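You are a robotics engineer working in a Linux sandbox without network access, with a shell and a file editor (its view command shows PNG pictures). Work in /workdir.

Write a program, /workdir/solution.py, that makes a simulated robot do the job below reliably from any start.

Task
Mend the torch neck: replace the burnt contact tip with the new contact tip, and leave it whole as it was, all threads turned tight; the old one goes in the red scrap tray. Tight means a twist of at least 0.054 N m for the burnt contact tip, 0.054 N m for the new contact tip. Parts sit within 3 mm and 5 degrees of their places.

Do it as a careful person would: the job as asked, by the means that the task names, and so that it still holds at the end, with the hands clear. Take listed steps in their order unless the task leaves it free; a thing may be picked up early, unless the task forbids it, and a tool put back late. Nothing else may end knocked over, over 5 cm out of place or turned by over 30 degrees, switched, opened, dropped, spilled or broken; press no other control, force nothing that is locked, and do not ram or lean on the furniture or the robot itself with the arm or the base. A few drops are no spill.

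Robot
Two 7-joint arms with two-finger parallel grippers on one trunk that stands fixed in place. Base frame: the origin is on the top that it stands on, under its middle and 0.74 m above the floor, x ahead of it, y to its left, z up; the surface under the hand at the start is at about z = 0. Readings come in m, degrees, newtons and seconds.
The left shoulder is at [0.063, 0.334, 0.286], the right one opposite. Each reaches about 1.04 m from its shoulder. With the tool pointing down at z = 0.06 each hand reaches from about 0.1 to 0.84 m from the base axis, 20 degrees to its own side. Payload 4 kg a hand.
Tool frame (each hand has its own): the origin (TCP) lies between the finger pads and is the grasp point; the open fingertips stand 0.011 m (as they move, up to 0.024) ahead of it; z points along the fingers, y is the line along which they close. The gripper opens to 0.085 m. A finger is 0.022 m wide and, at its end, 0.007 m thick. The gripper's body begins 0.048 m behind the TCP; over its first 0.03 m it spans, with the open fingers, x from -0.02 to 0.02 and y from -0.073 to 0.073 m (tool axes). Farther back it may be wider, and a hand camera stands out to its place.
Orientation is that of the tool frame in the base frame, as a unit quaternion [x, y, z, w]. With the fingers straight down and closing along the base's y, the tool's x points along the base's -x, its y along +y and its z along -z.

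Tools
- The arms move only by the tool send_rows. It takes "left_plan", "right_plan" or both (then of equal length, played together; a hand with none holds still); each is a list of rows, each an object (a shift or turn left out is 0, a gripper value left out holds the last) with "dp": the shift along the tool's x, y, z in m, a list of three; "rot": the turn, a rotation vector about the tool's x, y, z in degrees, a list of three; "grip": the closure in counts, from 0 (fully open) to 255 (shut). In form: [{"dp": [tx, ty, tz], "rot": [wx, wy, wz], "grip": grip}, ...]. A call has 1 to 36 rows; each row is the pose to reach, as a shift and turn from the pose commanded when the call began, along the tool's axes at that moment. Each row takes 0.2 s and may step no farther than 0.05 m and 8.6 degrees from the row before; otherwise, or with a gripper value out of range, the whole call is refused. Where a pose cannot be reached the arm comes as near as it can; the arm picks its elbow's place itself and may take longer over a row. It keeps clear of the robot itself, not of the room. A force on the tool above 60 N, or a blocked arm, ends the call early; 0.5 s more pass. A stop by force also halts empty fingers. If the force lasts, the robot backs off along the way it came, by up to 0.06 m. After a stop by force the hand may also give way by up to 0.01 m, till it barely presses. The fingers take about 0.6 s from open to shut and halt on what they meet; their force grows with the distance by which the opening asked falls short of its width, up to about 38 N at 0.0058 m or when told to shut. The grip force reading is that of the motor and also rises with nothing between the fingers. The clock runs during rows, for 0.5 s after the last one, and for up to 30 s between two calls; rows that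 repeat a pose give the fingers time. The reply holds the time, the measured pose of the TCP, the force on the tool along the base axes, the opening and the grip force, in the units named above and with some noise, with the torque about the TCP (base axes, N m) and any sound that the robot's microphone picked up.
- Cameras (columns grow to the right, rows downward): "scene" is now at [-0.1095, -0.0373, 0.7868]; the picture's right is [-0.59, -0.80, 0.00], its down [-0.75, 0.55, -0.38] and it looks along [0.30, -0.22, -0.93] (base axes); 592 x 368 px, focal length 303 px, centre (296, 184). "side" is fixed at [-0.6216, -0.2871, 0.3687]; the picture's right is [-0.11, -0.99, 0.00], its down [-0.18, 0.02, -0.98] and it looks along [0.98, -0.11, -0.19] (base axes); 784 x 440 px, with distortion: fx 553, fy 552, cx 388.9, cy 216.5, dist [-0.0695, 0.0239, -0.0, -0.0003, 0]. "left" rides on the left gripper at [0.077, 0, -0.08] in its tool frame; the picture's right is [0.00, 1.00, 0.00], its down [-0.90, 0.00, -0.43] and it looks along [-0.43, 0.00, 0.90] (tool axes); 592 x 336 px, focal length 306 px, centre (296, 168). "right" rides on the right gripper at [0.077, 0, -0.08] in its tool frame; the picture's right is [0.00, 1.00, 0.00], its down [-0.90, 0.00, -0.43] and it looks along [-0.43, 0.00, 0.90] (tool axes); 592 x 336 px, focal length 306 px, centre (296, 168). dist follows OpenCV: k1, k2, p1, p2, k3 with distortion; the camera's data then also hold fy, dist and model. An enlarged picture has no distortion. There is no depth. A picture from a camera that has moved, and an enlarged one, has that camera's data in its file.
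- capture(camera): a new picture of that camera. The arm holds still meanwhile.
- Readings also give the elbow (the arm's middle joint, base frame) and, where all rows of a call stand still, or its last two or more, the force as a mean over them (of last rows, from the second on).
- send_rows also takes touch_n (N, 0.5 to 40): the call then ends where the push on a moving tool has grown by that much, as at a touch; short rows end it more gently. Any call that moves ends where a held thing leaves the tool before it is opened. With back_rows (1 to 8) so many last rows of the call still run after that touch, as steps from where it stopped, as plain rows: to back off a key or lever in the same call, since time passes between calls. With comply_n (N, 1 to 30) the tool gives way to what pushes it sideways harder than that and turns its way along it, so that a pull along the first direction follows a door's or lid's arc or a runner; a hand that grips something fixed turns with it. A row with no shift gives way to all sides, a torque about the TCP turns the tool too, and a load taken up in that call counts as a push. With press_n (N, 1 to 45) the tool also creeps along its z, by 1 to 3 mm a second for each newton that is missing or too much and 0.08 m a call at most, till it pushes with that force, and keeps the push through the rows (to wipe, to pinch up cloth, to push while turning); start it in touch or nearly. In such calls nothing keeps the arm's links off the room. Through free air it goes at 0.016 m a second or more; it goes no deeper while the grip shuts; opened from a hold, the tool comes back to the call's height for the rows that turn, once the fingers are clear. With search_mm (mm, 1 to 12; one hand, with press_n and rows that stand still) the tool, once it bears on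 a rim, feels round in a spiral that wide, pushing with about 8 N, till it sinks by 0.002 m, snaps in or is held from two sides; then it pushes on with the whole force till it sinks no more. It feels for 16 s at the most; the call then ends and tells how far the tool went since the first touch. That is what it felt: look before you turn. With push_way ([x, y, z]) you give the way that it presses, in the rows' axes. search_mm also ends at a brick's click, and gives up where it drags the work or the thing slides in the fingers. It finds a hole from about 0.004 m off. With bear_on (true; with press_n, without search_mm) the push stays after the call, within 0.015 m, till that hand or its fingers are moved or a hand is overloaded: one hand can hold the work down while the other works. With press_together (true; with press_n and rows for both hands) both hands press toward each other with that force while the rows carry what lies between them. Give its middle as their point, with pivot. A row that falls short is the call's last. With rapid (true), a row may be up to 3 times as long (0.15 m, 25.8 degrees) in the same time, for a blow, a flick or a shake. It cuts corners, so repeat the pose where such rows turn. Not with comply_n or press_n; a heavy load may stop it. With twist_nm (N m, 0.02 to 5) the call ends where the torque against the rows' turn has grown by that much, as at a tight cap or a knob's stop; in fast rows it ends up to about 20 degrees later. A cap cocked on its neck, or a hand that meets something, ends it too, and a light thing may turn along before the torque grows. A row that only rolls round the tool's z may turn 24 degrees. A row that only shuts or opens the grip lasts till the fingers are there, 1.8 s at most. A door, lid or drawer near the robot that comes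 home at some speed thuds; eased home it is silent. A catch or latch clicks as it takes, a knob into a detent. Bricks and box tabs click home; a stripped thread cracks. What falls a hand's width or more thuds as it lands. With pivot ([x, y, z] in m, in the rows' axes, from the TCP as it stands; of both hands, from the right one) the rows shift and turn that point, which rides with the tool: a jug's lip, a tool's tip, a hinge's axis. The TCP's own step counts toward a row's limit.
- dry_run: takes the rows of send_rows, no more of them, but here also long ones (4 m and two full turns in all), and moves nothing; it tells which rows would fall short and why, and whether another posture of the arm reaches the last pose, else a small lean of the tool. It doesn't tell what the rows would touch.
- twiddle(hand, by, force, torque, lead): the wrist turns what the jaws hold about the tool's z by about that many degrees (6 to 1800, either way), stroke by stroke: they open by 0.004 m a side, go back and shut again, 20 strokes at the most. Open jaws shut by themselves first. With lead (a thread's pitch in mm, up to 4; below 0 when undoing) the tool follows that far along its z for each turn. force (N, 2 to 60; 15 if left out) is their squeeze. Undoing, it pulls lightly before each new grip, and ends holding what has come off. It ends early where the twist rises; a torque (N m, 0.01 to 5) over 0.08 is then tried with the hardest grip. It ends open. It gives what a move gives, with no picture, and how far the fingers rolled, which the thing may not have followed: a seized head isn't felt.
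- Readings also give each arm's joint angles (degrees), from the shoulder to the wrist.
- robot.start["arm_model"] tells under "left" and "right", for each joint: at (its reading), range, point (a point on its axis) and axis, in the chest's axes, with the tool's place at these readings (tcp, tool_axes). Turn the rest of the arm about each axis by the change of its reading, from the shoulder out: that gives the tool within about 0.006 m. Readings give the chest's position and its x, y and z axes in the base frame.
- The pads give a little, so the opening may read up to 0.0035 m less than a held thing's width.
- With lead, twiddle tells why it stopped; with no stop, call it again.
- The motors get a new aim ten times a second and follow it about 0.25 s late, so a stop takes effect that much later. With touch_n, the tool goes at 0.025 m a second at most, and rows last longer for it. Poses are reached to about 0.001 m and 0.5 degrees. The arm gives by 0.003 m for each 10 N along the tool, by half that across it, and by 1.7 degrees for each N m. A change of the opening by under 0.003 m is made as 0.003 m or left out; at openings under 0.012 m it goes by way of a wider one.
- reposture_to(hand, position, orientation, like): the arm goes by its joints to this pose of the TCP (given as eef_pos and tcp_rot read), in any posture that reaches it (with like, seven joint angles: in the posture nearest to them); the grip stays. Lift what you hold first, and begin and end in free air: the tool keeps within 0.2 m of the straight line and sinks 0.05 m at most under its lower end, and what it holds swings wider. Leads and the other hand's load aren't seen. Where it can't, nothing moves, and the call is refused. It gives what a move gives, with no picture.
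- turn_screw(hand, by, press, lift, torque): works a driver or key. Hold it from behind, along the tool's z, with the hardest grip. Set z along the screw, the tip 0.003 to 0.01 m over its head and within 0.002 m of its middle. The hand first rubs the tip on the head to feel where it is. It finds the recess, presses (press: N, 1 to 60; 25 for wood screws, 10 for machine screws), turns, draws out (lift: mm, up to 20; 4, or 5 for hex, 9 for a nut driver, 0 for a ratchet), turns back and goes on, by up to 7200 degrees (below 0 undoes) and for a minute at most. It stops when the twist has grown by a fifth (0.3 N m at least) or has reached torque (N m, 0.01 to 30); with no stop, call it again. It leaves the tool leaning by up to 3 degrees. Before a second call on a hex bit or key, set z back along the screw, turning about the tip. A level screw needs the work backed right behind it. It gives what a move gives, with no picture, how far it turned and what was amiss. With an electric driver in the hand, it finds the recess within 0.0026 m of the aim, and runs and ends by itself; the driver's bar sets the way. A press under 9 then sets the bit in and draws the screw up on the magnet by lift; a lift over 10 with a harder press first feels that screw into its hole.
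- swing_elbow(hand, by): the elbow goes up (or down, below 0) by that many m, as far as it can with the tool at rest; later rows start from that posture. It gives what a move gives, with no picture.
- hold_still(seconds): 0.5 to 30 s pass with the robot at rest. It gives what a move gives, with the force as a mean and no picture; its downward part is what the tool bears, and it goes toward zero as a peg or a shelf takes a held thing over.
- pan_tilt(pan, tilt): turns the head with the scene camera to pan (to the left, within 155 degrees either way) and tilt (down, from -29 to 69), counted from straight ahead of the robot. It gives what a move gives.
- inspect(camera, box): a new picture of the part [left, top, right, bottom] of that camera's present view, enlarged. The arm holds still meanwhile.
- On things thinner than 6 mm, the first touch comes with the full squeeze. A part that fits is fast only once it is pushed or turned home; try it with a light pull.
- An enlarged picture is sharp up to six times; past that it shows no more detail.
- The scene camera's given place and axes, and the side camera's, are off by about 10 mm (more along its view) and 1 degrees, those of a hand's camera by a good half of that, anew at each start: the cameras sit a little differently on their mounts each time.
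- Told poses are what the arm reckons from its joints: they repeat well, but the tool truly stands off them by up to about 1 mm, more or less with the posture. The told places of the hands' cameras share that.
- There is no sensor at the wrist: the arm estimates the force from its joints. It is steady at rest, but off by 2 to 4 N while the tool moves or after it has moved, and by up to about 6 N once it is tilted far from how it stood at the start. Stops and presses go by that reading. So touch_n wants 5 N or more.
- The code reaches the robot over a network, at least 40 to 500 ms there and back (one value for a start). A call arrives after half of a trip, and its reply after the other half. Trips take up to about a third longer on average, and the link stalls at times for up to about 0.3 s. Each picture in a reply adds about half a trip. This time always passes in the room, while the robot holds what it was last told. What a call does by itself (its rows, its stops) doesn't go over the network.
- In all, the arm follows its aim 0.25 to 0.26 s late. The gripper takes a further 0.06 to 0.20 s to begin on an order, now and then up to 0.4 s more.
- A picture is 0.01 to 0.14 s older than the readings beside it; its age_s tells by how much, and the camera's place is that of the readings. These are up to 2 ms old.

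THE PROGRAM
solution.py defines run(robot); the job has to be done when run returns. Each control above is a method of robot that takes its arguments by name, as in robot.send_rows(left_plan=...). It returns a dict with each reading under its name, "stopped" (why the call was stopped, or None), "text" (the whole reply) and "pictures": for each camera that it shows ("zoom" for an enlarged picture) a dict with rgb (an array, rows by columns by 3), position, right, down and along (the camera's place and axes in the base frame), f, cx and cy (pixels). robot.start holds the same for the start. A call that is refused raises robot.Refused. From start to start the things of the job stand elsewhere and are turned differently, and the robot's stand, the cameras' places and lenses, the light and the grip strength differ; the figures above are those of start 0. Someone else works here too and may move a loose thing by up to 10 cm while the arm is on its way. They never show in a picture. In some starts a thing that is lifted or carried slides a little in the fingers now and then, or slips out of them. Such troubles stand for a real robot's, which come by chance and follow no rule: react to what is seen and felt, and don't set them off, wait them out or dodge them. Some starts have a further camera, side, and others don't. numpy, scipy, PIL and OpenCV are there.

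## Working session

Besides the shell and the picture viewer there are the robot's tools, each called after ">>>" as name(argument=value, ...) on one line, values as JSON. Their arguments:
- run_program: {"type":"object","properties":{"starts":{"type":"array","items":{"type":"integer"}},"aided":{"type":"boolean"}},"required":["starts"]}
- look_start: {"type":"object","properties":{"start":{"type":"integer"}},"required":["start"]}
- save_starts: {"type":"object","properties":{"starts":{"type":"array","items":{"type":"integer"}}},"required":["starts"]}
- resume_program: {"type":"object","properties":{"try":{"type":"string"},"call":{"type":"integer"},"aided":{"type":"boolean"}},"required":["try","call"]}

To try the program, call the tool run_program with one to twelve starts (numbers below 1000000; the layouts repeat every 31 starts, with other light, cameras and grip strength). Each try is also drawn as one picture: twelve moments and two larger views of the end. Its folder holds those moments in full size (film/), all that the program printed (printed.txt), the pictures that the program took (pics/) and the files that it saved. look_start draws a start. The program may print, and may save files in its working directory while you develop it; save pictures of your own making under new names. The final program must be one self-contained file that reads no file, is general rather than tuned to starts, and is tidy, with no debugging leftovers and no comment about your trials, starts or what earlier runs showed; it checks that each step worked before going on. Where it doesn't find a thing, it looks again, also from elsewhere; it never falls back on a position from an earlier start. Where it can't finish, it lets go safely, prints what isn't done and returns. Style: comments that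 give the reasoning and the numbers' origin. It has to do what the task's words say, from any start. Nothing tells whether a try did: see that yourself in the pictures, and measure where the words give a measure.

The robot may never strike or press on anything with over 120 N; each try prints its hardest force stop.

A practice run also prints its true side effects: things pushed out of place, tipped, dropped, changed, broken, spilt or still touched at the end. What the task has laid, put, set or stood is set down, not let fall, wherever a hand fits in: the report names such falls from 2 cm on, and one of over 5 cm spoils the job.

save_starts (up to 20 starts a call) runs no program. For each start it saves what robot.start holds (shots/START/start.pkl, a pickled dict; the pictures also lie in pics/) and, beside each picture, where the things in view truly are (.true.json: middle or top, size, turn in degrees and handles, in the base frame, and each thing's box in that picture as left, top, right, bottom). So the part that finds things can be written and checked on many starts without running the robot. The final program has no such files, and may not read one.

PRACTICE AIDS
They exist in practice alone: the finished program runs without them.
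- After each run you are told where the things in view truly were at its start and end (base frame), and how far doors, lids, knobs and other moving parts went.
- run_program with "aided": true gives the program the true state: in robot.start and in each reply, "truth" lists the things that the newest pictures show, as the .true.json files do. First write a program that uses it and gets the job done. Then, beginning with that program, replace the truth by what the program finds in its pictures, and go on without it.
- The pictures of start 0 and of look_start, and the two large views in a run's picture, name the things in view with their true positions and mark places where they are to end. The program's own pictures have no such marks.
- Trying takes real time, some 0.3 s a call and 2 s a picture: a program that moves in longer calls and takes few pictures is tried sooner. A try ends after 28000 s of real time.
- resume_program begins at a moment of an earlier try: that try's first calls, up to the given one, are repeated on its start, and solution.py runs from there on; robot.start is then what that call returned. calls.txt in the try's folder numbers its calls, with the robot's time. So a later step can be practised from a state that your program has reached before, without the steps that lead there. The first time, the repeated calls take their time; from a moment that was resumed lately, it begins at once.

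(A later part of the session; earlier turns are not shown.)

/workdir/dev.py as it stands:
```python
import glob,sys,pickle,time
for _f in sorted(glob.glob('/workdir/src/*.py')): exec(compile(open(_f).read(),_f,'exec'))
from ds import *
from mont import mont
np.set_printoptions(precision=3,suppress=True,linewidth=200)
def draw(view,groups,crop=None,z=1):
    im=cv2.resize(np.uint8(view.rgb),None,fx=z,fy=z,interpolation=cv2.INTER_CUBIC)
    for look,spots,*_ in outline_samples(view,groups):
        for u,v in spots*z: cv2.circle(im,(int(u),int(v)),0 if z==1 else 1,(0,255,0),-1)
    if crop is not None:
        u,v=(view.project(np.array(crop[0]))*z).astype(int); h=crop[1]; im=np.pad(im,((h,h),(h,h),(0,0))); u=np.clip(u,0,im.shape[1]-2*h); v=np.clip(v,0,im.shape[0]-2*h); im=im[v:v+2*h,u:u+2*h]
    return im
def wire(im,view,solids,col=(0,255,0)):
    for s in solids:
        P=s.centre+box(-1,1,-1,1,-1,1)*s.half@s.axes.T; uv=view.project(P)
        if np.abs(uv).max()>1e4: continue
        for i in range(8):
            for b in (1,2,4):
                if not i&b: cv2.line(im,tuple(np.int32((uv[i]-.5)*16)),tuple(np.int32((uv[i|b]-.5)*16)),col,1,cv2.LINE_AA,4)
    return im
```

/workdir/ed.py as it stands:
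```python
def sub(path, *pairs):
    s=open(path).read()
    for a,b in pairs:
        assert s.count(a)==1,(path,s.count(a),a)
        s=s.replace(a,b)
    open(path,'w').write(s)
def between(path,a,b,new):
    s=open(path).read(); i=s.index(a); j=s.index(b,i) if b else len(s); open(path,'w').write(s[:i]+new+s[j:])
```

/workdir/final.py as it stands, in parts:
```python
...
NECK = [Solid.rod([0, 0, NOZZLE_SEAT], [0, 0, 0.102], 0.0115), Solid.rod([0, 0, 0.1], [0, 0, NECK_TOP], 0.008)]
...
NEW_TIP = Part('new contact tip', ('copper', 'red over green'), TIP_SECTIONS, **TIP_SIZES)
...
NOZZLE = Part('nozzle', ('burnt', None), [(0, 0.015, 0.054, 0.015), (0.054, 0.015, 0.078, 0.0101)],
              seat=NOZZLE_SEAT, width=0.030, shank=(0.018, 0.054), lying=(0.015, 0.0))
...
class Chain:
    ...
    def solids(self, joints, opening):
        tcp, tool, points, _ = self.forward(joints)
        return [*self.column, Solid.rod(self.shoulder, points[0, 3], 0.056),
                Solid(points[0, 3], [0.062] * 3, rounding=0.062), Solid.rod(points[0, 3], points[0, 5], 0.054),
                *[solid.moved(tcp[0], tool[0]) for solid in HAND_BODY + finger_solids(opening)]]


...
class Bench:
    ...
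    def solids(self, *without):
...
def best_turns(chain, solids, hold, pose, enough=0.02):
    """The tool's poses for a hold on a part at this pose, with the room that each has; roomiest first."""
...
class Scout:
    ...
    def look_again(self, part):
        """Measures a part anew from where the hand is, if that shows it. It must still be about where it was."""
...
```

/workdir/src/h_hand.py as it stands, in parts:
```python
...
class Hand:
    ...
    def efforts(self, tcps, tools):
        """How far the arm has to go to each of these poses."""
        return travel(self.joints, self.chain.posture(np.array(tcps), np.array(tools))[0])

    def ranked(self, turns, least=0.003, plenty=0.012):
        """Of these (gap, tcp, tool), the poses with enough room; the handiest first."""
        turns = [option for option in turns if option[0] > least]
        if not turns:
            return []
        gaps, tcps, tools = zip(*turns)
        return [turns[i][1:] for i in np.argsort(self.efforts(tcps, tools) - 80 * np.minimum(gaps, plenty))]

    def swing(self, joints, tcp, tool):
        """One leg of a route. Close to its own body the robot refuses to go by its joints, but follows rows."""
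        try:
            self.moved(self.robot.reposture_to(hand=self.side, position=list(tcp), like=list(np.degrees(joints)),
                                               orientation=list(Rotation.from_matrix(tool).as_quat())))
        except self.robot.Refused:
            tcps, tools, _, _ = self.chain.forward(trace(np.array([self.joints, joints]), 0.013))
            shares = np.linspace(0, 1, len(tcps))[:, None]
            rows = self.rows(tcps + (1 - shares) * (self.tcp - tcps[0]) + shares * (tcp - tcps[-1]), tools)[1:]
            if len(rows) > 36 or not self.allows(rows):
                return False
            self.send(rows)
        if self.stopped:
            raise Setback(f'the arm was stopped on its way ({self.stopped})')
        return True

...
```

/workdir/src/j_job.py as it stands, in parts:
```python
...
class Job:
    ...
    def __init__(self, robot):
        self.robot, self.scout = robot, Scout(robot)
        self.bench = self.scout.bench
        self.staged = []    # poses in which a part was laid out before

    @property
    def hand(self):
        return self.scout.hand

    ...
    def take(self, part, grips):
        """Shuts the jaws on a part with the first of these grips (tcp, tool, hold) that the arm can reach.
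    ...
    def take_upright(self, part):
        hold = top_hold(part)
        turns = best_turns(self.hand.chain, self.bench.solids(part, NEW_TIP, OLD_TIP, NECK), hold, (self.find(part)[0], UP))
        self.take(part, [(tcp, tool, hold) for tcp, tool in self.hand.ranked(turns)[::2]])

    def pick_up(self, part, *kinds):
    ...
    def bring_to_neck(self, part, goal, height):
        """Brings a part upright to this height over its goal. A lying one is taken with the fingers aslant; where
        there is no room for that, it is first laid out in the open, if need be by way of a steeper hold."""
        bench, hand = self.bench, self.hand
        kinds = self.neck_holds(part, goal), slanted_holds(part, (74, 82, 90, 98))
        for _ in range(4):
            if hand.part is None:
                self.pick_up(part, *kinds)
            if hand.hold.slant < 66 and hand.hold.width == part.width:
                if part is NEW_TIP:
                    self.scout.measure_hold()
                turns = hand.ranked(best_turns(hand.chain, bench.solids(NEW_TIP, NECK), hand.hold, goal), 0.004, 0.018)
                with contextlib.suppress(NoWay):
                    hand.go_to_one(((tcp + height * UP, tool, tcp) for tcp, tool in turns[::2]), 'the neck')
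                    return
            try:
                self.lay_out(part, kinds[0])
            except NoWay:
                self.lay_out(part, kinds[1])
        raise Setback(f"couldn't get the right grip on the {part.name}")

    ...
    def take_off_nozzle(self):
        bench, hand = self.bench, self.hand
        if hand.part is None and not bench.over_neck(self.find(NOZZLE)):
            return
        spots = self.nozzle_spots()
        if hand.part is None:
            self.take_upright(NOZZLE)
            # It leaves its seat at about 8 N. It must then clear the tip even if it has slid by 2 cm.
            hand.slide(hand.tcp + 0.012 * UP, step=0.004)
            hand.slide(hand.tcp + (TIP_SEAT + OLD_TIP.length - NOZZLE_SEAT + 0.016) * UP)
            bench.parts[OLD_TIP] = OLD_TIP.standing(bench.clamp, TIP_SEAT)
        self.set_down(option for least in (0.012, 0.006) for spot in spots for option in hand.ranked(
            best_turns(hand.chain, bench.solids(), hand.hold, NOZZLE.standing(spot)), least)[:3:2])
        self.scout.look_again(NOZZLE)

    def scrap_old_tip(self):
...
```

```bash
cd /workdir && sed -n '/scrap_old_tip/,/refit_nozzle/p' runs/028_start62/log.txt | cut -c1-230 | grep -v "twidd\|hold_still" | sed -n '1,140p'
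```

```text
> scrap_old_tip
> unscrew burnt contact tip
> turn_tip burnt contact tip
  [86] 128s send_ 1  [ 0.0646 -0.0806  0.1193] [ -0.2  -0.1 -80. ] w 0.0265 F [-1.1, 2.4, 0.6] q [ 88  28  -1 109   1  43 -10]
  [87] 131s repos 0  [ 0.0529 -0.1019  0.1964] [   1.4   -0.  -124.7] w 0.0265 F [-0.7, 2.3, -0.3] q [89 24 -2 97  1 60 33]
  [88] 138s repos 0  [ 0.0471 -0.1452  0.1963] [  2.1   1.3 118.9] w 0.0265 F [-0.7, 0.9, 1.3] q [ 88  30  -4  88   1  64 149]
  [89] 139s repos 0  [ 0.0242 -0.1809  0.1799] [  0.3  -0.2 100.1] w 0.0265 F [0.1, 1.7, 0.8] q [ 94  34   0  84   0  63 166]
  [91] 145s send_ 23 {'touch_n': 8} [ 0.0253 -0.181   0.1364] [  0.3  -0.2 100.1] w 0.0265 F [0.1, 2.6, 2.1] q [ 92  37  -4  87   3  56 164]
  [93] 159s send_ 16  [ 0.0247 -0.1809  0.137 ] [ -0.    0.2 100.1] w 0.0189 F [-1.5, 2.1, 1.2] q [ 87  37 -11  87   8  56 160]
  [95] 173s send_ 16  [ 0.0243 -0.1807  0.138 ] [-0.1  0.1 99.8] w 0.0189 F [0.0, 1.4, 0.0] q [ 83  38 -17  87  12  57 156]
  [97] 187s send_ 15  [ 0.0244 -0.1808  0.1383] [ -0.2  -0.  100. ] w 0.0189 F [0.1, 1.0, 1.1] q [ 81  39 -22  87  16  57 153]
  [99] 201s send_ 15  [ 0.0244 -0.1806  0.1391] [ -0.2  -0.  100. ] w 0.0189 F [0.3, 2.8, 0.7] q [ 78  40 -26  87  19  58 150]
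  [101] 216s send_ 15  [ 0.0245 -0.181   0.1399] [ -0.1  -0.2 100.1] w 0.0189 F [-1.0, -0.6, 0.6] q [ 76  41 -31  86  23  59 148]
  [103] 230s send_ 16  [ 0.0246 -0.1803  0.1402] [  0.1  -0.1 100. ] w 0.0189 F [-0.3, 0.5, 0.3] q [ 74  42 -34  86  26  60 146]
  [105] 244s send_ 15  [ 0.0247 -0.1804  0.141 ] [ -0.1   0.2 100.1] w 0.0189 F [-1.1, 1.7, 3.2] q [ 72  42 -38  86  28  61 143]
  [107] 258s send_ 15  [ 0.0245 -0.1811  0.1415] [-0.2 -0.  99.8] w 0.0189 F [0.3, 0.7, 1.0] q [ 70  43 -41  86  31  62 142]
  [109] 273s send_ 15  [ 0.0248 -0.1804  0.1425] [ -0.3   0.2 100.4] w 0.0189 F [-0.5, 1.2, 0.7] q [ 69  44 -44  86  33  63 140]
  [111] 282s send_ 1  [ 0.0249 -0.1808  0.1474] [   0.    -0.1 -140. ] w 0.0119 F [-0.3, 1.8, 1.4] q [ 85  37 -15  86  11  58  38]
  [112] 284s send_ 5  [ 0.0251 -0.1812  0.1732] [   0.    -0.1 -140. ] w 0.0119 F [-0.1, 2.1, -0.4] q [ 84  35 -16  84  10  62  38]
< go 2.6 False
  [113] 289s repos 0  [ 0.1307 -0.0315  0.2567] [   9.5   -6.5 -130.3] w 0.0119 F [-1.1, 1.0, -0.1] q [ 72  18 -16  96  12  76  38]
  [114] 295s repos 0  [ 0.2402 -0.3439  0.2557] [ -4.6   0.1 -15.8] w 0.0119 F [-0.7, 1.0, -1.3] q [ 74  61  -2  15   0  99 -59]
  [115] 298s repos 0  [ 0.2044 -0.4262  0.1   ] [-24.1   0.3   0. ] w 0.0119 F [1.2, 2.0, 0.1] q [ 77  58  -1  55  -7  44 -72]
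  [118] capture left
> lower
  [119] 301s send_ 2  [ 0.2053 -0.425   0.0672] [-24.2  -0.2  -0.1] w 0.0119 F [0.5, 2.9, 1.8] q [ 77  60  -1  57  -7  39 -72]
  [120] 305s send_ 17 {'touch_n': 6.0} [ 0.2059 -0.4271  0.0422] [-24.6  -0.2  -0.1] w 0.0119 F [0.4, 1.0, 2.6] q [ 76  62  -1  58  -8  36 -71] stopped in row 17 TOUCH
  [122] 308s send_ 4 {'touch_n': 9.0} [ 0.2059 -0.427   0.042 ] [-24.4   0.   -0.2] w 0.0119 F [-0.7, 3.9, 8.7] q [ 76  62  -1  57  -8  37 -71]
  [123] 310s send_ 1  [ 0.2058 -0.4268  0.042 ] [-24.4   0.   -0.2] w 0.0259 F [0.4, 1.4, 1.0] q [ 76  62  -1  57  -8  37 -71]
  [124] 311s send_ 3  [ 0.205  -0.4048  0.0799] [-24.   -0.2  -0.2] w 0.0259 F [-0.9, 2.2, -0.1] q [ 76  57  -1  63  -7  38 -71]
> tray_holds burnt contact tip
> look_at
  [125] 316s repos 0  [ 0.2055 -0.385   0.1192] [-18.   -0.1 -89.9] w 0.0259 F [1.7, 0.9, -0.1] q [76 55 -1 57 -4 51 15]
  [127] capture left
> fit_new_tip
> locate new contact tip
> look_at
  [128] 320s repos 0  [ 0.248  -0.3457  0.1956] [ -13.9   -1.5 -110.3] w 0.0259 F [0.1, 2.2, 0.2] q [72 50 -2 52 -1 64 37]
  [129] 324s repos 0  [ 0.2005 -0.1937  0.1899] [   4.1    6.3 -166.8] w 0.0259 F [0.5, 0.3, 0.9] q [70 41 -4 68 -2 76 94]
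  [130] 327s repos 0  [ 0.149  -0.1767  0.1192] [ 12.8  12.8 150.1] w 0.0259 F [-0.2, 0.8, 1.7] q [ 73  49  -4  69  -6  78 137]
  [132] capture left
  [134] inspect left
   fit new co 1 [ 0.1127 -0.1444  0.0078] tilt 100.2 to -103 sup 0.95 moved [-0. -0.  0.] TRUE [0.113, -0.144, 0.008] 98
> insert
> bring_to_neck new contact tip
> pick_up new contact tip
> look_at
  [135] 332s repos 0  [ 0.1879 -0.1517  0.0885] [ -0.2  36.  150.1] w 0.0259 F [0.7, 1.4, 1.0] q [ 49  54 -15  78 -20  70 160]
> look_again new contact tip
  [137] inspect left
   fit new co 1 [ 0.1127 -0.1446  0.0074] tilt 97.4 to -103 sup 0.99 moved [-0.  -0.2 -0.4] TRUE [0.113, -0.144, 0.008] 98
   fit new co 2 [ 0.1127 -0.1445  0.0075] tilt 97.3 to -103 sup 0.97 moved [0.  0.1 0. ] TRUE [0.113, -0.144, 0.008] 98
> take new contact tip
  [138] 339s repos 0  [ 0.1575 -0.1543  0.0903] [   0.1   28.5 -128. ] w 0.0259 F [0.9, 0.5, 2.0] q [ 54  49 -16  84 -16  62  71]
  [139] 351s repos 0  [ 0.0923 -0.1447  0.0902] [ 8.1  5.4 64.7] w 0.0259 F [1.0, 2.2, 1.3] q [  82   42   -1   88   -4   59 -146]
  [140] 352s repos 0  [ 0.1105 -0.1548  0.0658] [ 6.9 -1.5 77.2] w 0.0259 F [-0.8, 2.7, 0.9] q [  86   44    1   89    2   54 -163]
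> look_again new contact tip
  [143] inspect left
   fit new co 1 [ 0.1126 -0.1442  0.0073] tilt 97.1 to -103 sup 0.99 moved [-0.1  0.3 -0.2] TRUE [0.113, -0.144, 0.008] 98
   fit new co 3 [ 0.1126 -0.1444  0.0072] tilt 97.1 to -103 sup 0.97 moved [ 0.  -0.2 -0.1] TRUE [0.113, -0.144, 0.008] 98
  [144] 356s send_ 5  [ 0.1106 -0.1524  0.0457] [ 7.2 -1.7 77.7] w 0.0259 F [1.6, 1.4, 1.4] q [  88   46    5   90   -2   52 -161]
  [145] 358s send_ 10 {'touch_n': 8} [ 0.1123 -0.1495  0.026 ] [ 7.2 -1.7 77.7] w 0.0259 F [0.7, 0.9, 1.3] q [  88   48    5   91   -2   49 -161]
  [146] 359s send_ 1  [ 0.1119 -0.1507  0.0263] [ 7.2 -1.7 77.7] w 0.0119 F [1.1, 1.5, 0.6] q [  88   48    5   91   -2   49 -161]
  [147] 360s send_ 2  [ 0.1111 -0.1539  0.054 ] [ 7.2 -1.7 77.7] w 0.0119 F [-0.1, 2.0, 0.8] q [  89   45    6   89   -2   53 -161]
> lay_out new contact tip
> set_down
  [148] 364s repos 0  [ 0.1108 -0.1534  0.0537] [ 7.2 -1.7 77.7] w 0.0 F [-0.2, 2.1, 1.4] q [  89   45    6   89   -2   53 -161] stopped (left hand): the held thing left the tool; the commanded pose is now the measured one
![148] stopped (left hand): the held thing left the tool; the commanded pose is now the measured one
Setback: the new contact tip slipped out of the fingers
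> back_off
  [151] 368s send_ 1  [ 0.1108 -0.1534  0.0536] [ 7.2 -1.7 77.7] w 0.0259 F [-0.1, 2.2, 1.5] q [  89   45    6   89   -2   53 -161]
> fit_new_tip
> locate new contact tip
> look_at
  [152] 369s repos 0  [ 0.1134 -0.1373  0.0831] [ 5.9 -2.8 79.8] w 0.0259 F [0.6, 0.6, -0.6] q [  90   40    7   93   -2   52 -163]
  [153] 370s repos 0  [ 0.115  -0.1482  0.1381] [ 0.1 -0.2 89.7] w 0.0259 F [-0.7, 1.5, 0.1] q [  94   34   16   94  -10   54 -164]
  [154] 371s repos 0  [ 0.1118 -0.1574  0.1289] [ 0.2 -0.2 89.8] w 0.0259 F [-1.6, 1.1, 1.3] q [  94   35   15   93  -11   53 -164]
  [156] capture left
  [158] inspect left
   fit new co 1 [ 0.1066 -0.1536  0.0076] tilt 97.3 to -99 sup 1.0 moved [ 0.  -0.  -0.1] TRUE [0.107, -0.153, 0.008] 98
> insert
> bring_to_neck new contact tip
> pick_up new contact tip
> look_at
  [159] 379s repos 0  [ 0.0914 -0.1531  0.1177] [ 0.  -0.1  0. ] w 0.0259 F [0.4, 1.7, 0.8] q [ 86  35   0  95   0  50 -87]
> look_again new contact tip
  [161] inspect left
   fit new co 1 [ 0.1065 -0.153   0.0075] tilt 97.5 to -99 sup 0.9 moved [-0.1  0.6 -0.1] TRUE [0.107, -0.153, 0.008] 98
   fit new co 2 [ 0.1066 -0.1534  0.008 ] tilt 97.7 to -99 sup 0.85 moved [ 0.1 -0.4  0.6] TRUE [0.107, -0.153, 0.008] 98
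> take new contact tip
  [162] 385s repos 0  [ 0.1059 -0.1572  0.0684] [-0.2 -0.1 80.3] w 0.0259 F [-0.1, 3.2, 2.6] q [  86   40    2   96   -2   43 -164]
> look_again new contact tip
  [165] inspect left
   fit new co 1 [ 0.1066 -0.1532  0.0076] tilt 97.4 to -99 sup 0.99 moved [-0.1  0.2 -0.4] TRUE [0.107, -0.153, 0.008] 98
   fit new co 3 [ 0.1066 -0.1531  0.0078] tilt 97.6 to -99 sup 0.87 moved [0.1 0.1 0.2] TRUE [0.107, -0.153, 0.008] 98
  [166] 388s send_ 5  [ 0.1064 -0.1573  0.0479] [-0.2 -0.1 80.8] w 0.0259 F [1.2, 1.9, 2.5] q [  89   42    8   97   -8   41 -158]
  [167] 391s send_ 10 {'touch_n': 8} [ 0.1057 -0.1571  0.0279] [-0.2 -0.1 80.8] w 0.0259 F [0.0, 0.8, 0.5] q [  89   45    7   98   -8   38 -158]
  [168] 392s send_ 1  [ 0.1058 -0.1571  0.0288] [-0.2 -0.1 80.8] w 0.0124 F [0.7, 1.8, 0.7] q [  89   44    7   98   -8   38 -158]
  [169] 393s send_ 2  [ 0.1055 -0.1569  0.0561] [-0.2 -0.1 80.8] w 0.0124 F [-0.1, 2.0, -0.7] q [  90   42    8   97   -8   42 -158]
> lay_out new contact tip
> set_down
  [170] 404s repos 0  [ 0.2126 -0.1971  0.0689] [  0.4   0.2 -59.9] w 0.0124 F [-1.8, 2.9, 0.2] q [ 74  47   0  82   0  52 -14]
> is_bare
  [173] capture left
< is_bare 0.1 True
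> lower
  [174] 406s send_ 1  [ 0.2124 -0.197   0.0573] [  0.4   0.2 -59.9] w 0.0124 F [0.6, 1.3, 0.2] q [ 74  48   0  83   0  50 -14]
  [175] 410s send_ 17 {'touch_n': 6.0} [ 0.2128 -0.1979  0.0289] [  0.4   0.2 -59.9] w 0.0124 F [-0.7, 1.5, 1.7] q [ 74  50   0  83   0  47 -14] stopped in row 17 TOUCH
  [177] 412s send_ 1  [ 0.2129 -0.1978  0.0289] [ -0.1   0.3 -59.9] w 0.0259 F [-0.2, 1.0, 1.1] q [ 74  50   0  84   0  46 -13]
  [178] 414s send_ 3  [ 0.2129 -0.1973  0.0787] [ -0.1   0.3 -59.9] w 0.0259 F [0.4, 2.6, 0.4] q [ 73  46   0  82   0  52 -14]
> pick_up new contact tip
> locate new contact tip
> look_at
  [179] 415s repos 0  [ 0.2106 -0.1937  0.1285] [ -0.1   0.3 -59.9] w 0.0259 F [-0.4, 1.4, 0.9] q [ 73  41   0  80   0  58 -14]
  [181] capture left
  [183] inspect left
   fit new co 1 [ 0.2143 -0.2012  0.0073] tilt 97.3 to 119 sup 1.0 moved [-0.   0.1 -0.3] TRUE [0.214, -0.201, 0.008] 98
> take new contact tip
  [184] 419s repos 0  [ 0.2161 -0.2138  0.1372] [ -4.2  -1.2 -59.4] w 0.0259 F [1.0, 1.8, 0.6] q [ 74  40   0  80   0  55 -15]
  [185] 425s repos 0  [ 0.2199 -0.2815  0.1369] [-55.1 -24.4 -55.7] w 0.0259 F [-0.8, 0.5, -1.9] q [ 88  43   8 122 -15 -44 -12]
  [186] 426s repos 0  [ 0.1913 -0.1602  0.0531] [-41.4 -23.1 -60.9] w 0.0259 F [0.0, 1.3, -0.2] q [ 96  47  13 136 -16 -46 -13]
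> look_again new contact tip
  [189] inspect left
   fit new co 1 [ 0.215  -0.202   0.0077] tilt 97.2 to 119 sup 0.95 moved [ 0.7 -0.8  0.4] TRUE [0.214, -0.201, 0.008] 98
   fit new co 2 [ 0.2146 -0.2015  0.0088] tilt 97.8 to 119 sup 0.96 moved [-0.3  0.5  1.1] TRUE [0.214, -0.201, 0.008] 98
  [190] 429s send_ 4  [ 0.2003 -0.1741  0.0407] [-41.4 -22.9 -61. ] w 0.0259 F [-0.9, 0.6, 0.1] q [ 94  49  13 134 -15 -46 -13]
  [191] 432s send_ 10 {'touch_n': 8} [ 0.2064 -0.186   0.0275] [-41.4 -23.1 -60.9] w 0.0259 F [-2.1, 2.5, 0.7] q [ 93  51  13 131 -14 -46 -13]
  [192] 433s send_ 1  [ 0.206  -0.1869  0.0273] [-41.4 -23.1 -60.9] w 0.0124 F [-0.7, 2.3, 0.9] q [ 93  51  13 131 -15 -46 -13]
  [193] 434s send_ 2  [ 0.196  -0.1681  0.0463] [-41.4 -22.9 -61. ] w 0.0124 F [-1.3, -0.5, -1.4] q [ 94  48  13 135 -16 -46 -13]
> measure_hold
  [195] inspect left
   fit new co 1 [ 0.2054 -0.1837  0.0269] tilt 97.8 to 120 sup 0.8 moved [ 1.2 -0.8 -0.7] TRUE [0.204, -0.183, 0.027] 98
  [196] 438s repos 0  [ 0.1922 -0.1836  0.0744] [-37.9 -20.7 -48.1] w 0.0124 F [-0.6, -0.2, 0.0] q [ 94  40  13 130 -18 -30 -20]
  [197] 442s repos 0  [ 0.121  -0.0828  0.1703] [-16.6   8.9 -21. ] w 0.0119 F [-0.9, 1.1, 0.8] q [ 73  17   2 119 -26  34 -29]
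  [198] 446s repos 0  [ 0.039  -0.1643  0.1688] [-39.2  31.9  49.8] w 0.0119 F [-1.3, 2.4, 0.6] q [ 65  30  -3 126 -96  42 -31]
> measure_hold
  [201] inspect left
   fit new co 1 [ 0.0245 -0.1811  0.1538] tilt 1.8 to 76 sup 0.71 moved [-0.2 -0.2 -0.1] TRUE [0.025, -0.18, 0.154] 2
  [202] 450s send_ 6  [ 0.0388 -0.1642  0.1535] [-37.1  31.3  50.2] w 0.0119 F [-1.4, 1.2, -1.8] q [ 67  31  -2 126 -95  41 -32]
> neck_offset
```

View /workdir/runs/028_start62/film.png

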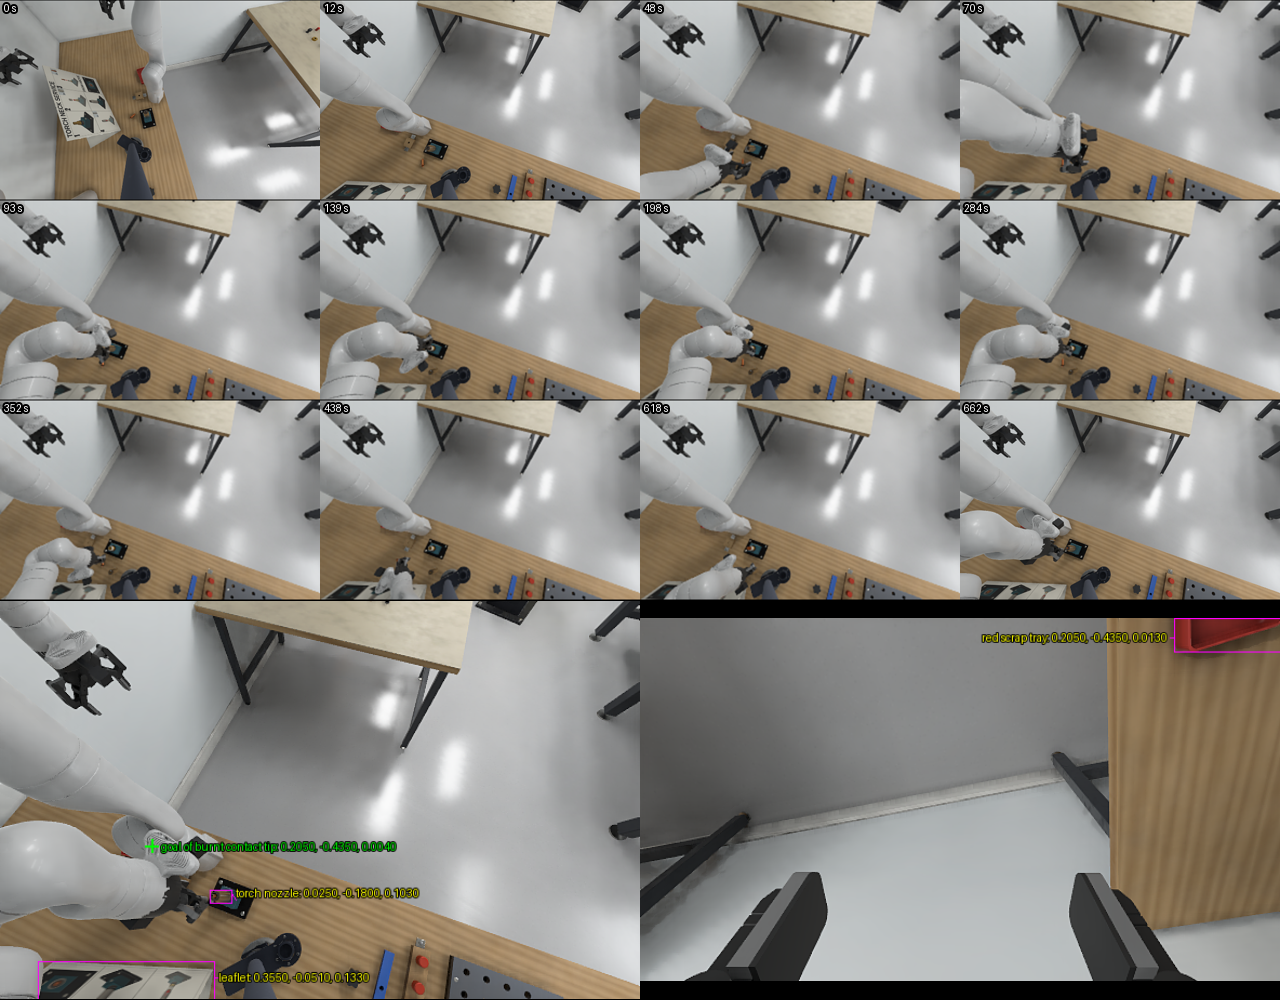

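```bash
cd /workdir && export OMP_NUM_THREADS=1 OPENBLAS_NUM_THREADS=1 && python3 - <<'E'
from ed import *
between('src/h_hand.py','    def ranked(','    def swing(','''    def ranked(self, turns, least=0.003, plenty=0.012, like=None):
        """Of these (gap, tcp, tool), the poses with enough room: any with the axes `like` first, then the handiest."""
        turns = [option for option in turns if option[0] > least]
        if not turns:
            return []
        gaps, tcps, tools = zip(*turns)
        costs = self.efforts(tcps, tools) - 80 * np.minimum(gaps, plenty)
        if like is not None:
            costs -= 100 * (np.abs(np.array(tools) - like).max((1, 2)) < 0.08)
        return [turns[i][1:] for i in np.argsort(costs)]

''')
sub('src/j_job.py',
('''        self.staged = []    # poses in which a part was laid out before
''','''        self.staged = []    # poses in which a part was laid out before
        # How the hand was turned when it drew a part off the neck and when it stood it on the bench.
        # Doing both alike on the way back leaves the part turned as it was.
        self.drawn_with, self.stood_with = {}, {}
'''),
('''        self.take(part, [(tcp, tool, hold) for tcp, tool in self.hand.ranked(turns)[::2]])
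''','''        self.take(part, [(tcp, tool, hold) for tcp, tool in self.hand.ranked(turns, like=self.stood_with.pop(part, None))[::2]])
'''),
('''                turns = hand.ranked(best_turns(hand.chain, bench.solids(NEW_TIP, NECK), hand.hold, goal), 0.004, 0.018)
''','''                turns = best_turns(hand.chain, bench.solids(NEW_TIP, NECK), hand.hold, goal)
                turns = hand.ranked(turns, 0.004, 0.018, self.drawn_with.get(part))
'''),
('''            self.take_upright(NOZZLE)
            # It leaves''','''            self.take_upright(NOZZLE)
            self.drawn_with[NOZZLE] = hand.tool
            # It leaves'''),
('''        self.scout.look_again(NOZZLE)
''','''        self.stood_with[NOZZLE] = hand.tool
        self.scout.look_again(NOZZLE)
'''))
E
sh mk.sh; python3 fake.py 3 & python3 fake.py 4; wait
```

```text
4 OK  8s gofail 0 legs 41 64s [-150, 150] 130 noz0 @0.19,-0.23 bur0 new74 @0.19,-0.12,h15,t-0 new50 noz0 
3 OK  13s gofail 0 legs 47 110s [-120, 120] 130 noz0 @0.12,-0.07 bur0 new90 @0.13,-0.18,h-45,t-0 new58 noz0 
```

>>> run_program(starts=[64,65,66,67,68,69,70,71,72], aided=true)

```text
start 64: the program ran to its end; ended at 581 s after 224 calls; force stops 0; side effects: none; picture: runs/029_start64/film.png
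truly, at the start (base frame, m): new contact tip middle [0.075, -0.241, 0.008], turned -145.0 degrees; torch nozzle middle [0.025, -0.18, 0.103], turned -45.0 degrees; scrap top [0.311, -0.32, 0.004], turned -45.0 degrees; leaflet middle [0.32, 0.0, 0.133], turned -29.0 degrees; red scrap tray middle [0.311, -0.32, 0.013], turned -45.0 degrees
truly, at the end (base frame, m): new contact tip middle [0.025, -0.18, 0.119], turned 57.0 degrees; torch nozzle middle [0.025, -0.18, 0.103], turned -46.0 degrees; burnt contact tip middle [0.288, -0.33, 0.012], turned -96.0 degrees; scrap top [0.311, -0.32, 0.004], turned -45.0 degrees; leaflet middle [0.32, 0.0, 0.133], turned -29.0 degrees; red scrap tray middle [0.311, -0.32, 0.013], turned -45.0 degrees
The torch neck is mended.
END 581.3 s 224 calls 0 refused; cpu 20 | leaf [-3.  1.] -1.5 tray [ 5. -1.] holder [1. 1.] turn 1080 laid neck [ 0.   0.7 -0. ] rise new 5.7 turn 1047 rise new 0.7 rise noz 0.3

start 65: the program ran to its end; ended at 583 s after 231 calls; force stops 0; side effects: none; picture: runs/029_start65/film.png
truly, at the start (base frame, m): new contact tip middle [0.049, -0.158, 0.018], turned 143.0 degrees; torch nozzle middle [0.025, -0.18, 0.103], turned -45.0 degrees; burnt contact tip middle [0.025, -0.18, 0.119], turned -45.0 degrees; scrap top [0.264, -0.339, 0.004], turned -43.0 degrees; leaflet middle [0.351, -0.175, 0.133], turned -42.0 degrees; red scrap tray middle [0.264, -0.339, 0.013], turned -43.0 degrees
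truly, at the end (base frame, m): gas diffuser middle [0.025, -0.18, 0.091], turned -45.0 degrees; new contact tip middle [0.025, -0.18, 0.119], turned -11.0 degrees; torch nozzle middle [0.025, -0.18, 0.103], turned -45.0 degrees; burnt contact tip middle [0.285, -0.312, 0.012], turned -145.0 degrees; scrap top [0.264, -0.339, 0.004], turned -43.0 degrees; leaflet middle [0.351, -0.175, 0.133], turned -42.0 degrees; red scrap tray middle [0.264, -0.339, 0.013], turned -43.0 degrees
The torch neck is mended.
END 582.6 s 231 calls 0 refused; cpu 18 | leaf [ -2. -13.] 0.9 tray [ 1. -3.] holder [1. 1.] turn 1080 laid neck [ 0.  -0.7  0. ] rise new 4.7 turn 1048 rise new 0.3 rise noz -0.1

start 66: the program ran to its end; ended at 557 s after 218 calls; force stops 0; side effects: none; picture: runs/029_start66/film.png
truly, at the start (base frame, m): new contact tip middle [0.189, -0.073, 0.008], turned -179.0 degrees; torch nozzle middle [0.11, -0.155, 0.103], turned 90.0 degrees; scrap top [0.047, 0.183, 0.004], turned 89.0 degrees
truly, at the end (base frame, m): new contact tip middle [0.11, -0.155, 0.119], turned -64.0 degrees; torch nozzle middle [0.11, -0.155, 0.103], turned 85.0 degrees; scrap top [0.047, 0.183, 0.004], turned 89.0 degrees; clamp bar middle [0.04, -0.61, 0.007], turned 88.0 degrees; star knob middle [0.04, -0.535, 0.016], turned 90.0 degrees; leaflet middle [-0.176, -0.068, 0.133], turned 90.0 degrees; red scrap tray middle [0.047, 0.183, 0.013], turned 89.0 degrees
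The torch neck is mended.
END 556.5 s 218 calls 0 refused; cpu 15 | leaf [6. 5.] 0.1 tray [-6. 10.] holder [ 1. -1.] turn 1200 laid neck [-0.1 -0.5  0. ] rise new 4.9 turn 1088 rise new 0.1 rise noz -0.1

start 67: the program ran to its end; ended at 533 s after 222 calls; force stops 0; side effects: none; picture: runs/029_start67/film.png
truly, at the start (base frame, m): new contact tip middle [0.037, -0.08, 0.008], turned 124.0 degrees; torch nozzle middle [0.025, -0.18, 0.103], turned -45.0 degrees; scrap top [0.255, -0.395, 0.004], turned -31.0 degrees; leaflet middle [0.419, -0.125, 0.133], turned -27.0 degrees; red scrap tray middle [0.255, -0.395, 0.013], turned -31.0 degrees
truly, at the end (base frame, m): new contact tip middle [0.025, -0.18, 0.119], turned -6.0 degrees; torch nozzle middle [0.025, -0.18, 0.103], turned -44.0 degrees; burnt contact tip middle [0.253, -0.373, 0.012], turned -161.0 degrees; scrap top [0.256, -0.396, 0.004], turned -31.0 degrees; red scrap tray middle [0.256, -0.396, 0.013], turned -31.0 degrees; leaflet middle [0.419, -0.125, 0.133], turned -27.0 degrees
The torch neck is mended.
END 533.0 s 222 calls 0 refused; cpu 20 | leaf [-8. -9.] -1.6 tray [ 3. -9.] holder [-0.  0.] turn 1200 laid neck [ 0.  -0.2  0. ] rise new 5.5 turn 1051 rise new 1.0 rise noz 0.1

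start 68: the program ran to its end; ended at 569 s after 214 calls; force stops 0; side effects: none; picture: runs/029_start68/film.png
truly, at the start (base frame, m): new contact tip middle [0.204, -0.048, 0.008], turned -88.0 degrees; torch nozzle middle [0.11, -0.155, 0.103], turned 90.0 degrees; scrap top [0.062, 0.141, 0.004], turned 96.0 degrees
truly, at the end (base frame, m): new contact tip middle [0.11, -0.155, 0.119], turned -110.0 degrees; torch nozzle middle [0.11, -0.155, 0.103], turned 88.0 degrees; scrap top [0.062, 0.141, 0.004], turned 96.0 degrees; clamp bar middle [0.04, -0.61, 0.007], turned 88.0 degrees; star knob middle [0.04, -0.535, 0.016], turned 90.0 degrees; red scrap tray middle [0.062, 0.141, 0.013], turned 96.0 degrees
The torch neck is mended.
END 568.6 s 214 calls 0 refused; cpu 17 | leaf [10. -0.] -0.5 tray [ 0. -1.] holder [ 1. -1.] turn 1200 laid neck [-0.  -0.2  0. ] rise new 5.3 turn 1072 rise new 0.7 rise noz 0.7

start 69: the program ran to its end; ended at 515 s after 217 calls; force stops 0; side effects: none; picture: runs/029_start69/film.png
truly, at the start (base frame, m): new contact tip middle [0.18, -0.37, 0.008], turned -117.0 degrees; torch nozzle middle [0.025, -0.18, 0.103], turned -45.0 degrees; scrap top [0.317, -0.41, 0.004], turned -28.0 degrees; leaflet middle [0.346, -0.144, 0.133], turned -49.0 degrees; red scrap tray middle [0.317, -0.41, 0.013], turned -28.0 degrees
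truly, at the end (base frame, m): new contact tip middle [0.025, -0.18, 0.119], turned 43.0 degrees; torch nozzle middle [0.025, -0.18, 0.103], turned -45.0 degrees; burnt contact tip middle [0.319, -0.389, 0.012], turned 22.0 degrees; scrap top [0.317, -0.411, 0.004], turned -28.0 degrees; leaflet middle [0.346, -0.144, 0.133], turned -49.0 degrees
The torch neck is mended.
END 514.9 s 217 calls 0 refused; cpu 20 | leaf [-19.   7.] -4.1 tray [ 9. -7.] holder [-1. -0.] turn 1080 laid neck [-0.  0. -0.] rise new 4.2 turn 1041 rise new 0.7 rise noz -0.0

start 70: the program ran to its end; ended at 636 s after 242 calls; force stops 0; side effects: none; picture: runs/029_start70/film.png
truly, at the start (base frame, m): new contact tip middle [0.199, -0.363, 0.008], turned -122.0 degrees; torch nozzle middle [0.025, -0.18, 0.103], turned -45.0 degrees; scrap top [0.264, -0.477, 0.004], turned -37.0 degrees; leaflet middle [0.337, -0.083, 0.133], turned -64.0 degrees; red scrap tray middle [0.264, -0.477, 0.013], turned -37.0 degrees
truly, at the end (base frame, m): gas diffuser middle [0.025, -0.18, 0.091], turned -45.0 degrees; new contact tip middle [0.025, -0.18, 0.119], turned 8.0 degrees; torch nozzle middle [0.025, -0.18, 0.103], turned -52.0 degrees; burnt contact tip middle [0.218, -0.46, 0.012], turned 3.0 degrees; scrap top [0.264, -0.478, 0.004], turned -37.0 degrees; leaflet middle [0.337, -0.083, 0.133], turned -64.0 degrees; red scrap tray middle [0.264, -0.478, 0.013], turned -37.0 degrees
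The torch neck is mended.
END 636.2 s 242 calls 0 refused; cpu 33 | leaf [-7.  5.] -3.2 tray None holder [-2.  0.] turn 1080 laid neck [ 0.2 -0.2  0. ] rise new 4.5 turn 1041 rise new 0.8 rise noz -0.4

start 71: the program ran to its end; ended at 549 s after 218 calls; force stops 0; side effects: none; picture: runs/029_start71/film.png
truly, at the start (base frame, m): new contact tip middle [0.209, -0.349, 0.008], turned -127.0 degrees; torch nozzle middle [0.025, -0.18, 0.103], turned -45.0 degrees; scrap top [0.277, -0.452, 0.004], turned -65.0 degrees; leaflet middle [0.296, -0.024, 0.133], turned -35.0 degrees; red scrap tray middle [0.277, -0.452, 0.013], turned -65.0 degrees
truly, at the end (base frame, m): new contact tip middle [0.025, -0.18, 0.119], turned 16.0 degrees; torch nozzle middle [0.025, -0.18, 0.103], turned -45.0 degrees; burnt contact tip middle [0.276, -0.438, 0.012], turned -158.0 degrees; scrap top [0.28, -0.451, 0.004], turned -64.0 degrees; leaflet middle [0.296, -0.024, 0.133], turned -35.0 degrees; red scrap tray middle [0.28, -0.451, 0.013], turned -64.0 degrees
The torch neck is mended.
END 549.2 s 218 calls 0 refused; cpu 22 | leaf [-9.  2.] -2.5 tray [ 4. -9.] holder [-1.  2.] turn 1200 laid neck [ 0.  -0.2  0. ] rise new 5.0 turn 1051 rise new 0.8 rise noz -0.2

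start 72: the program ran to its end; ended at 898 s after 550 calls; force stops 0; side effects: none; picture: runs/029_start72/film.png
truly, at the start (base frame, m): new contact tip middle [0.198, 0.055, 0.008], turned 43.0 degrees; torch nozzle middle [0.16, -0.105, 0.103], turned 90.0 degrees; scrap top [0.158, 0.216, 0.004], turned 85.0 degrees
truly, at the end (base frame, m): gas diffuser middle [0.16, -0.105, 0.091], turned 90.0 degrees; new contact tip middle [0.16, -0.105, 0.119], turned 40.0 degrees; torch nozzle middle [0.106, -0.225, 0.015], turned 18.0 degrees; burnt contact tip middle [0.157, 0.206, 0.012], turned 174.0 degrees; scrap top [0.158, 0.216, 0.004], turned 85.0 degrees; clamp bar middle [0.09, -0.56, 0.007], turned 88.0 degrees; leaflet middle [-0.184, 0.137, 0.133], turned 96.0 degrees; star knob middle [0.09, -0.485, 0.016], turned 90.0 degrees; leaflet middle [-0.239, -0.855, 0.133], turned 90.0 degrees
![194] stopped (left hand): the held thing left the tool; the commanded pose is now the measured one
Setback: the nozzle slipped out of the fingers
Setback: the nozzle is no longer where it was
Setback: the nozzle is no longer where it was
Setback: the nozzle is no longer where it was
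Setback: the nozzle is no longer where it was
Setback: didn't find the nozzle
Not done: put the nozzle back on
END 898.4 s 550 calls 0 refused; cpu 49 | leaf [14.  8.] 1.9 tray [-0. -0.] holder [-0. -1.] turn 1200 laid neck [-0.  -0.3  0. ] rise new 5.3 turn 1072 rise new 0.9
```

```bash
cd /workdir && sed -n '/refit_nozzle/,$p' runs/029_start72/log.txt | cut -c1-200 | grep -v "twidd\|hold_still" | sed -n '1,75p'; cat last.py rv.py; ls runs/029_start72/pics | sed -n '25,60p' | tr '\n' ' '
```

```text
> refit_nozzle
> bring_to_neck nozzle
> pick_up nozzle
> take_upright nozzle
> take nozzle
  [183] 459s send_ 1  [ 0.1594 -0.1053  0.183 ] [ -0.1   0.1 -60.1] w 0.044 F [1.8, 1.0, -0.8] q [ 76  26  -1  97   1  57 -17]
  [184] 461s repos 0  [ 0.1495 -0.0967  0.1926] [  1.2   0.6 -51.7] w 0.044 F [0.8, -1.7, -2.5] q [ 78  25   0  97  -1  59 -26]
  [185] 466s repos 0  [ 0.0703 -0.1075  0.1955] [ 0.6  0.4 28.2] w 0.044 F [0.8, 0.0, -1.0] q [  88   24    0   97   -1   59 -116]
  [186] 469s repos 0  [ 0.0496 -0.1045  0.124 ] [ 0.   0.2 69.8] w 0.044 F [-0.6, -1.1, -0.5] q [  92   30    1  104   -1   46 -160]
> look_again nozzle
  [189] inspect left
   fit nozzle 1 [ 0.0497 -0.105   0.0398] tilt 0.1 to 38 sup 0.98 moved [-0.  -0.3 -0.1] TRUE [0.05, -0.105, 0.039] 0
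  [190] 472s send_ 5  [ 0.0497 -0.1053  0.1041] [ 0.1 -0.3 70.3] w 0.044 F [1.3, -0.9, -1.3] q [  93   32    2  105   -1   43 -161]
  [191] 478s send_ 30 {'touch_n': 8} [ 0.0497 -0.1049  0.0444] [ 0.1 -0.3 70.3] w 0.044 F [1.0, -1.4, -1.6] q [  94   38    4  108   -4   34 -158]
  [192] 480s send_ 1  [ 0.0497 -0.1052  0.0444] [ 0.1 -0.3 70.3] w 0.0296 F [0.8, -2.2, -1.0] q [  94   38    4  108   -4   34 -158]
  [193] 480s send_ 1  [ 0.0498 -0.1041  0.0599] [ 0.1 -0.3 70.3] w 0.0296 F [1.0, -0.9, -2.9] q [  94   36    4  108   -4   36 -158]
  [194] 482s repos 0  [ 0.1033 -0.1721  0.1278] [-9.3  0.2 75.6] w 0.0 F [1.7, -1.3, -1.7] q [  86   32    3  100   -4   39 -156] stopped (left hand): the held thing left the tool; the commanded pose 
![194] stopped (left hand): the held thing left the tool; the commanded pose is now the measured one
Setback: the nozzle slipped out of the fingers
> back_off
  [197] 486s send_ 1  [ 0.103  -0.1719  0.1276] [-9.2  0.1 75.6] w 0.026 F [1.7, -1.5, -1.6] q [  86   32    3  101   -4   39 -156]
> refit_nozzle
> locate nozzle
> look_at
  [198] 487s repos 0  [ 0.0979 -0.1809  0.1285] [-0.1 -0.1 59.9] w 0.026 F [1.2, -1.6, -3.6] q [  86   37    0   88    0   54 -146]
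  [200] capture left
> scene_views
  [202] capture scene
  [203] inspect scene
> look_at
  [204] 492s repos 0  [ 0.0747 -0.1426  0.1648] [ 0.3  0.6 59.5] w 0.026 F [2.0, -2.6, -1.9] q [  89   30    2   93   -2   57 -146]
  [205] 495s repos 0  [0.1404 0.1633 0.1648] [29.  -1.4 87.2] w 0.026 F [0.0, -0.1, -3.2] q [  88   19   14  124    5   65 -164]
  [206] 496s repos 0  [0.1071 0.1414 0.1137] [36.2  0.1 90.2] w 0.026 F [2.3, -1.7, -0.7] q [  94   33   16  120   -2   64 -167]
  [208] capture left
  [210] inspect left
   fit nozzle 1 [0.1079 0.2215 0.015 ] tilt 89.7 to 94 sup 0.1 moved [-0.4  0.1  0. ] TRUE [0.106, -0.225, 0.015] 90
  [212] inspect left
   fit nozzle 1 [-0.0226  0.1818  0.0388] tilt 1.2 to -142 sup 0.07 moved [ 0.3 -0.5 -0.1] TRUE [0.106, -0.225, 0.015] 90
> look_at
  [213] 502s repos 0  [0.0939 0.034  0.1816] [21.  -2.3 77.8] w 0.026 F [-0.8, -0.1, 0.6] q [  94   23   10  107    0   71 -162]
  [214] 504s repos 0  [ 0.0687 -0.1567  0.1905] [-9.5 -3.2 64.3] w 0.026 F [1.6, -0.1, -0.8] q [  95   24    6   99    1   47 -155]
  [215] 505s repos 0  [ 0.027  -0.2114  0.205 ] [-17.7  -0.1  59.9] w 0.026 F [0.1, -0.5, -1.7] q [  95   26    1   96    2   40 -155]
  [217] capture left
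> look_at
  [218] 507s repos 0  [ 0.0224 -0.1894  0.2035] [-14.4   0.1  62.3] w 0.026 F [0.2, -1.4, -1.9] q [  95   25    1   97    1   44 -157]
  [219] 509s repos 0  [ 0.0916 -0.0585  0.1883] [ 8.4 -1.1 83.5] w 0.026 F [1.1, -0.4, -1.4] q [  93   24   10  100   -2   64 -167]
  [220] 510s repos 0  [0.1104 0.0109 0.1349] [17.9 -0.3 90.1] w 0.026 F [1.5, -2.4, -1.4] q [  94   29   15  108   -4   62 -167]
  [222] capture left
  [224] inspect left
   fit nozzle 1 [0.1341 0.0797 0.0151] tilt 88.7 to -5 sup 0.28 moved [0.  0.1 0. ] TRUE [0.106, -0.225, 0.015] 90
  [226] inspect left
   fit nozzle 1 [ 0.1222 -0.021   0.0488] tilt 4.9 to 35 sup 0.13 moved [ 0.8 -0.1  0. ] TRUE [0.106, -0.225, 0.015] 90
> look_at
  [227] 518s repos 0  [ 0.1695 -0.0251  0.1719] [  7.8 -10.9  46.4] w 0.026 F [2.0, -0.7, -0.9] q [  90   22   10  108   10   56 -133]
  [228] 521s repos 0  [ 0.1823 -0.1293  0.2101] [ -8.3  -9.3 -10. ] w 0.026 F [0.6, -0.5, -1.3] q [ 83  21   4 100   8  49 -74]
  [229] 523s repos 0  [ 0.1435 -0.233   0.1196] [-12.5 -12.6 -29.8] w 0.026 F [-1.1, -1.1, -1.9] q [ 88  38   1  93  19  38 -72]
  [231] capture left
> look_at
  [232] 529s repos 0  [ 0.045  -0.1121  0.1204] [18.1  0.1 59.8] w 0.026 F [0.5, -1.2, 0.7] q [  92   42    2   83   -2   73 -150]
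  [234] capture left
  [236] inspect left
   fit nozzle 1 [ 0.0931 -0.1784  0.0391] tilt 5.2 to 175 sup 0.21 moved [ 0.2  0.1 -0. ] TRUE [0.106, -0.225, 0.015] 90
> look_at
  [237] 538s repos 0  [ 0.0841 -0.087   0.1366] [ 17.9   1.1 -35.4] w 0.026 F [-0.2, -0.1, -0.8] q [ 86  38  -1  88   0  72 -51]
  [238] 545s repos 0  [ 0.0439 -0.099   0.1172] [   6.     6.3 -160.6] w 0.026 F [-0.4, -0.6, -1.3] q [85 34 -4 99 -5 54 75]
  [239] 547s repos 0  [ 0.0353 -0.2027  0.1193] [ -12.5   12.9 -150.2] w 0.026 F [0.5, -0.7, -1.7] q [ 84  35  -2  99 -22  37  82]
  [241] capture left
  [243] inspect left
   fit nozzle 1 [ 0.0831 -0.1999  0.0152] tilt 83.0 to 20 sup 0.27 moved [-0.5 -0.4 -0.1] TRUE [0.106, -0.225, 0.015] 90
  [245] inspect left
   fit nozzle 1 [ 0.0777 -0.1758  0.0395] tilt 5.7 to 89 sup 0.37 moved [ 0.8 -0.2  0.3] TRUE [0.106, -0.225, 0.015] 90
> look_at
  [246] 553s repos 0  [ 0.0963 -0.1609  0.1509] [  -8.     6.5 -146.4] w 0.026 F [-0.5, -0.2, -2.3] q [ 80  30  -1  99 -10  45  72]
  [247] 554s repos 0  [ 0.1816 -0.1527  0.1486] [  -8.1    3.5 -120.4] w 0.026 F [0.4, -0.2, -1.2] q [71 31 -2 98 -7 46 52]
  [248] 556s repos 0  [ 0.2041 -0.0976  0.1292] [  -0.3   -0.  -120. ] w 0.026 F [1.0, -0.6, -2.8] q [ 71  31   0 101   0  48  49]
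import sys,glob
from vis import *
# usage: last.py rundir cols scale [pattern] [from] [to]
D=sys.argv[1]; pat=sys.argv[4] if len(sys.argv)>4 else '*'
fs=[f for f in sorted(glob.glob(f'{D}/pics/*{pat}*.png'.replace('***','*'))) if '/000_' not in f]
a=int(sys.argv[5]) if len(sys.argv)>5 else 0; b=int(sys.argv[6]) if len(sys.argv)>6 else None
fs=fs[a:b]; print(len(fs))
mont([load(f)['rgb'] for f in fs],'v/a.png',int(sys.argv[2]),float(sys.argv[3]),[f.split('/')[-1] for f in fs])
from dev import *
def views_of(D):
    return pickle.load(open(D+'/views.pkl','rb'))
def mkview(e):
    p=dict(e['picture']); p['rgb']=cv2.imdecode(p['rgb'],1)
    v=View(p,e['tint']); tool=v.axes@CAMERA_AXES.T; v.position=e['tcp']+tool@CAMERA_PLACE
    v.screens=[s.moved(e['tcp'],tool).grown(.0005) for s in finger_solids(e['width'])]
    return v.remounted(e['error'])
026_left.json 026_left.png 028_zoom.json 028_zoom.png 032_left.json 032_left.png 034_zoom.json 034_zoom.png 042_zoom.json 042_zoom.png 056_left.json 056_left.png 065_zoom.json 065_zoom.png 105_left.json 105_left.png 114_left.json 114_left.png 117_left.json 117_left.png 119_zoom.json 119_zoom.png 123_zoom.json 123_zoom.png 127_zoom.json 127_zoom.png 136_left.json 136_left.png 145_left.json 145_left.png 147_zoom.json 147_zoom.png 151_zoom.json 151_zoom.png 155_zoom.json 155_zoom.png 
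```

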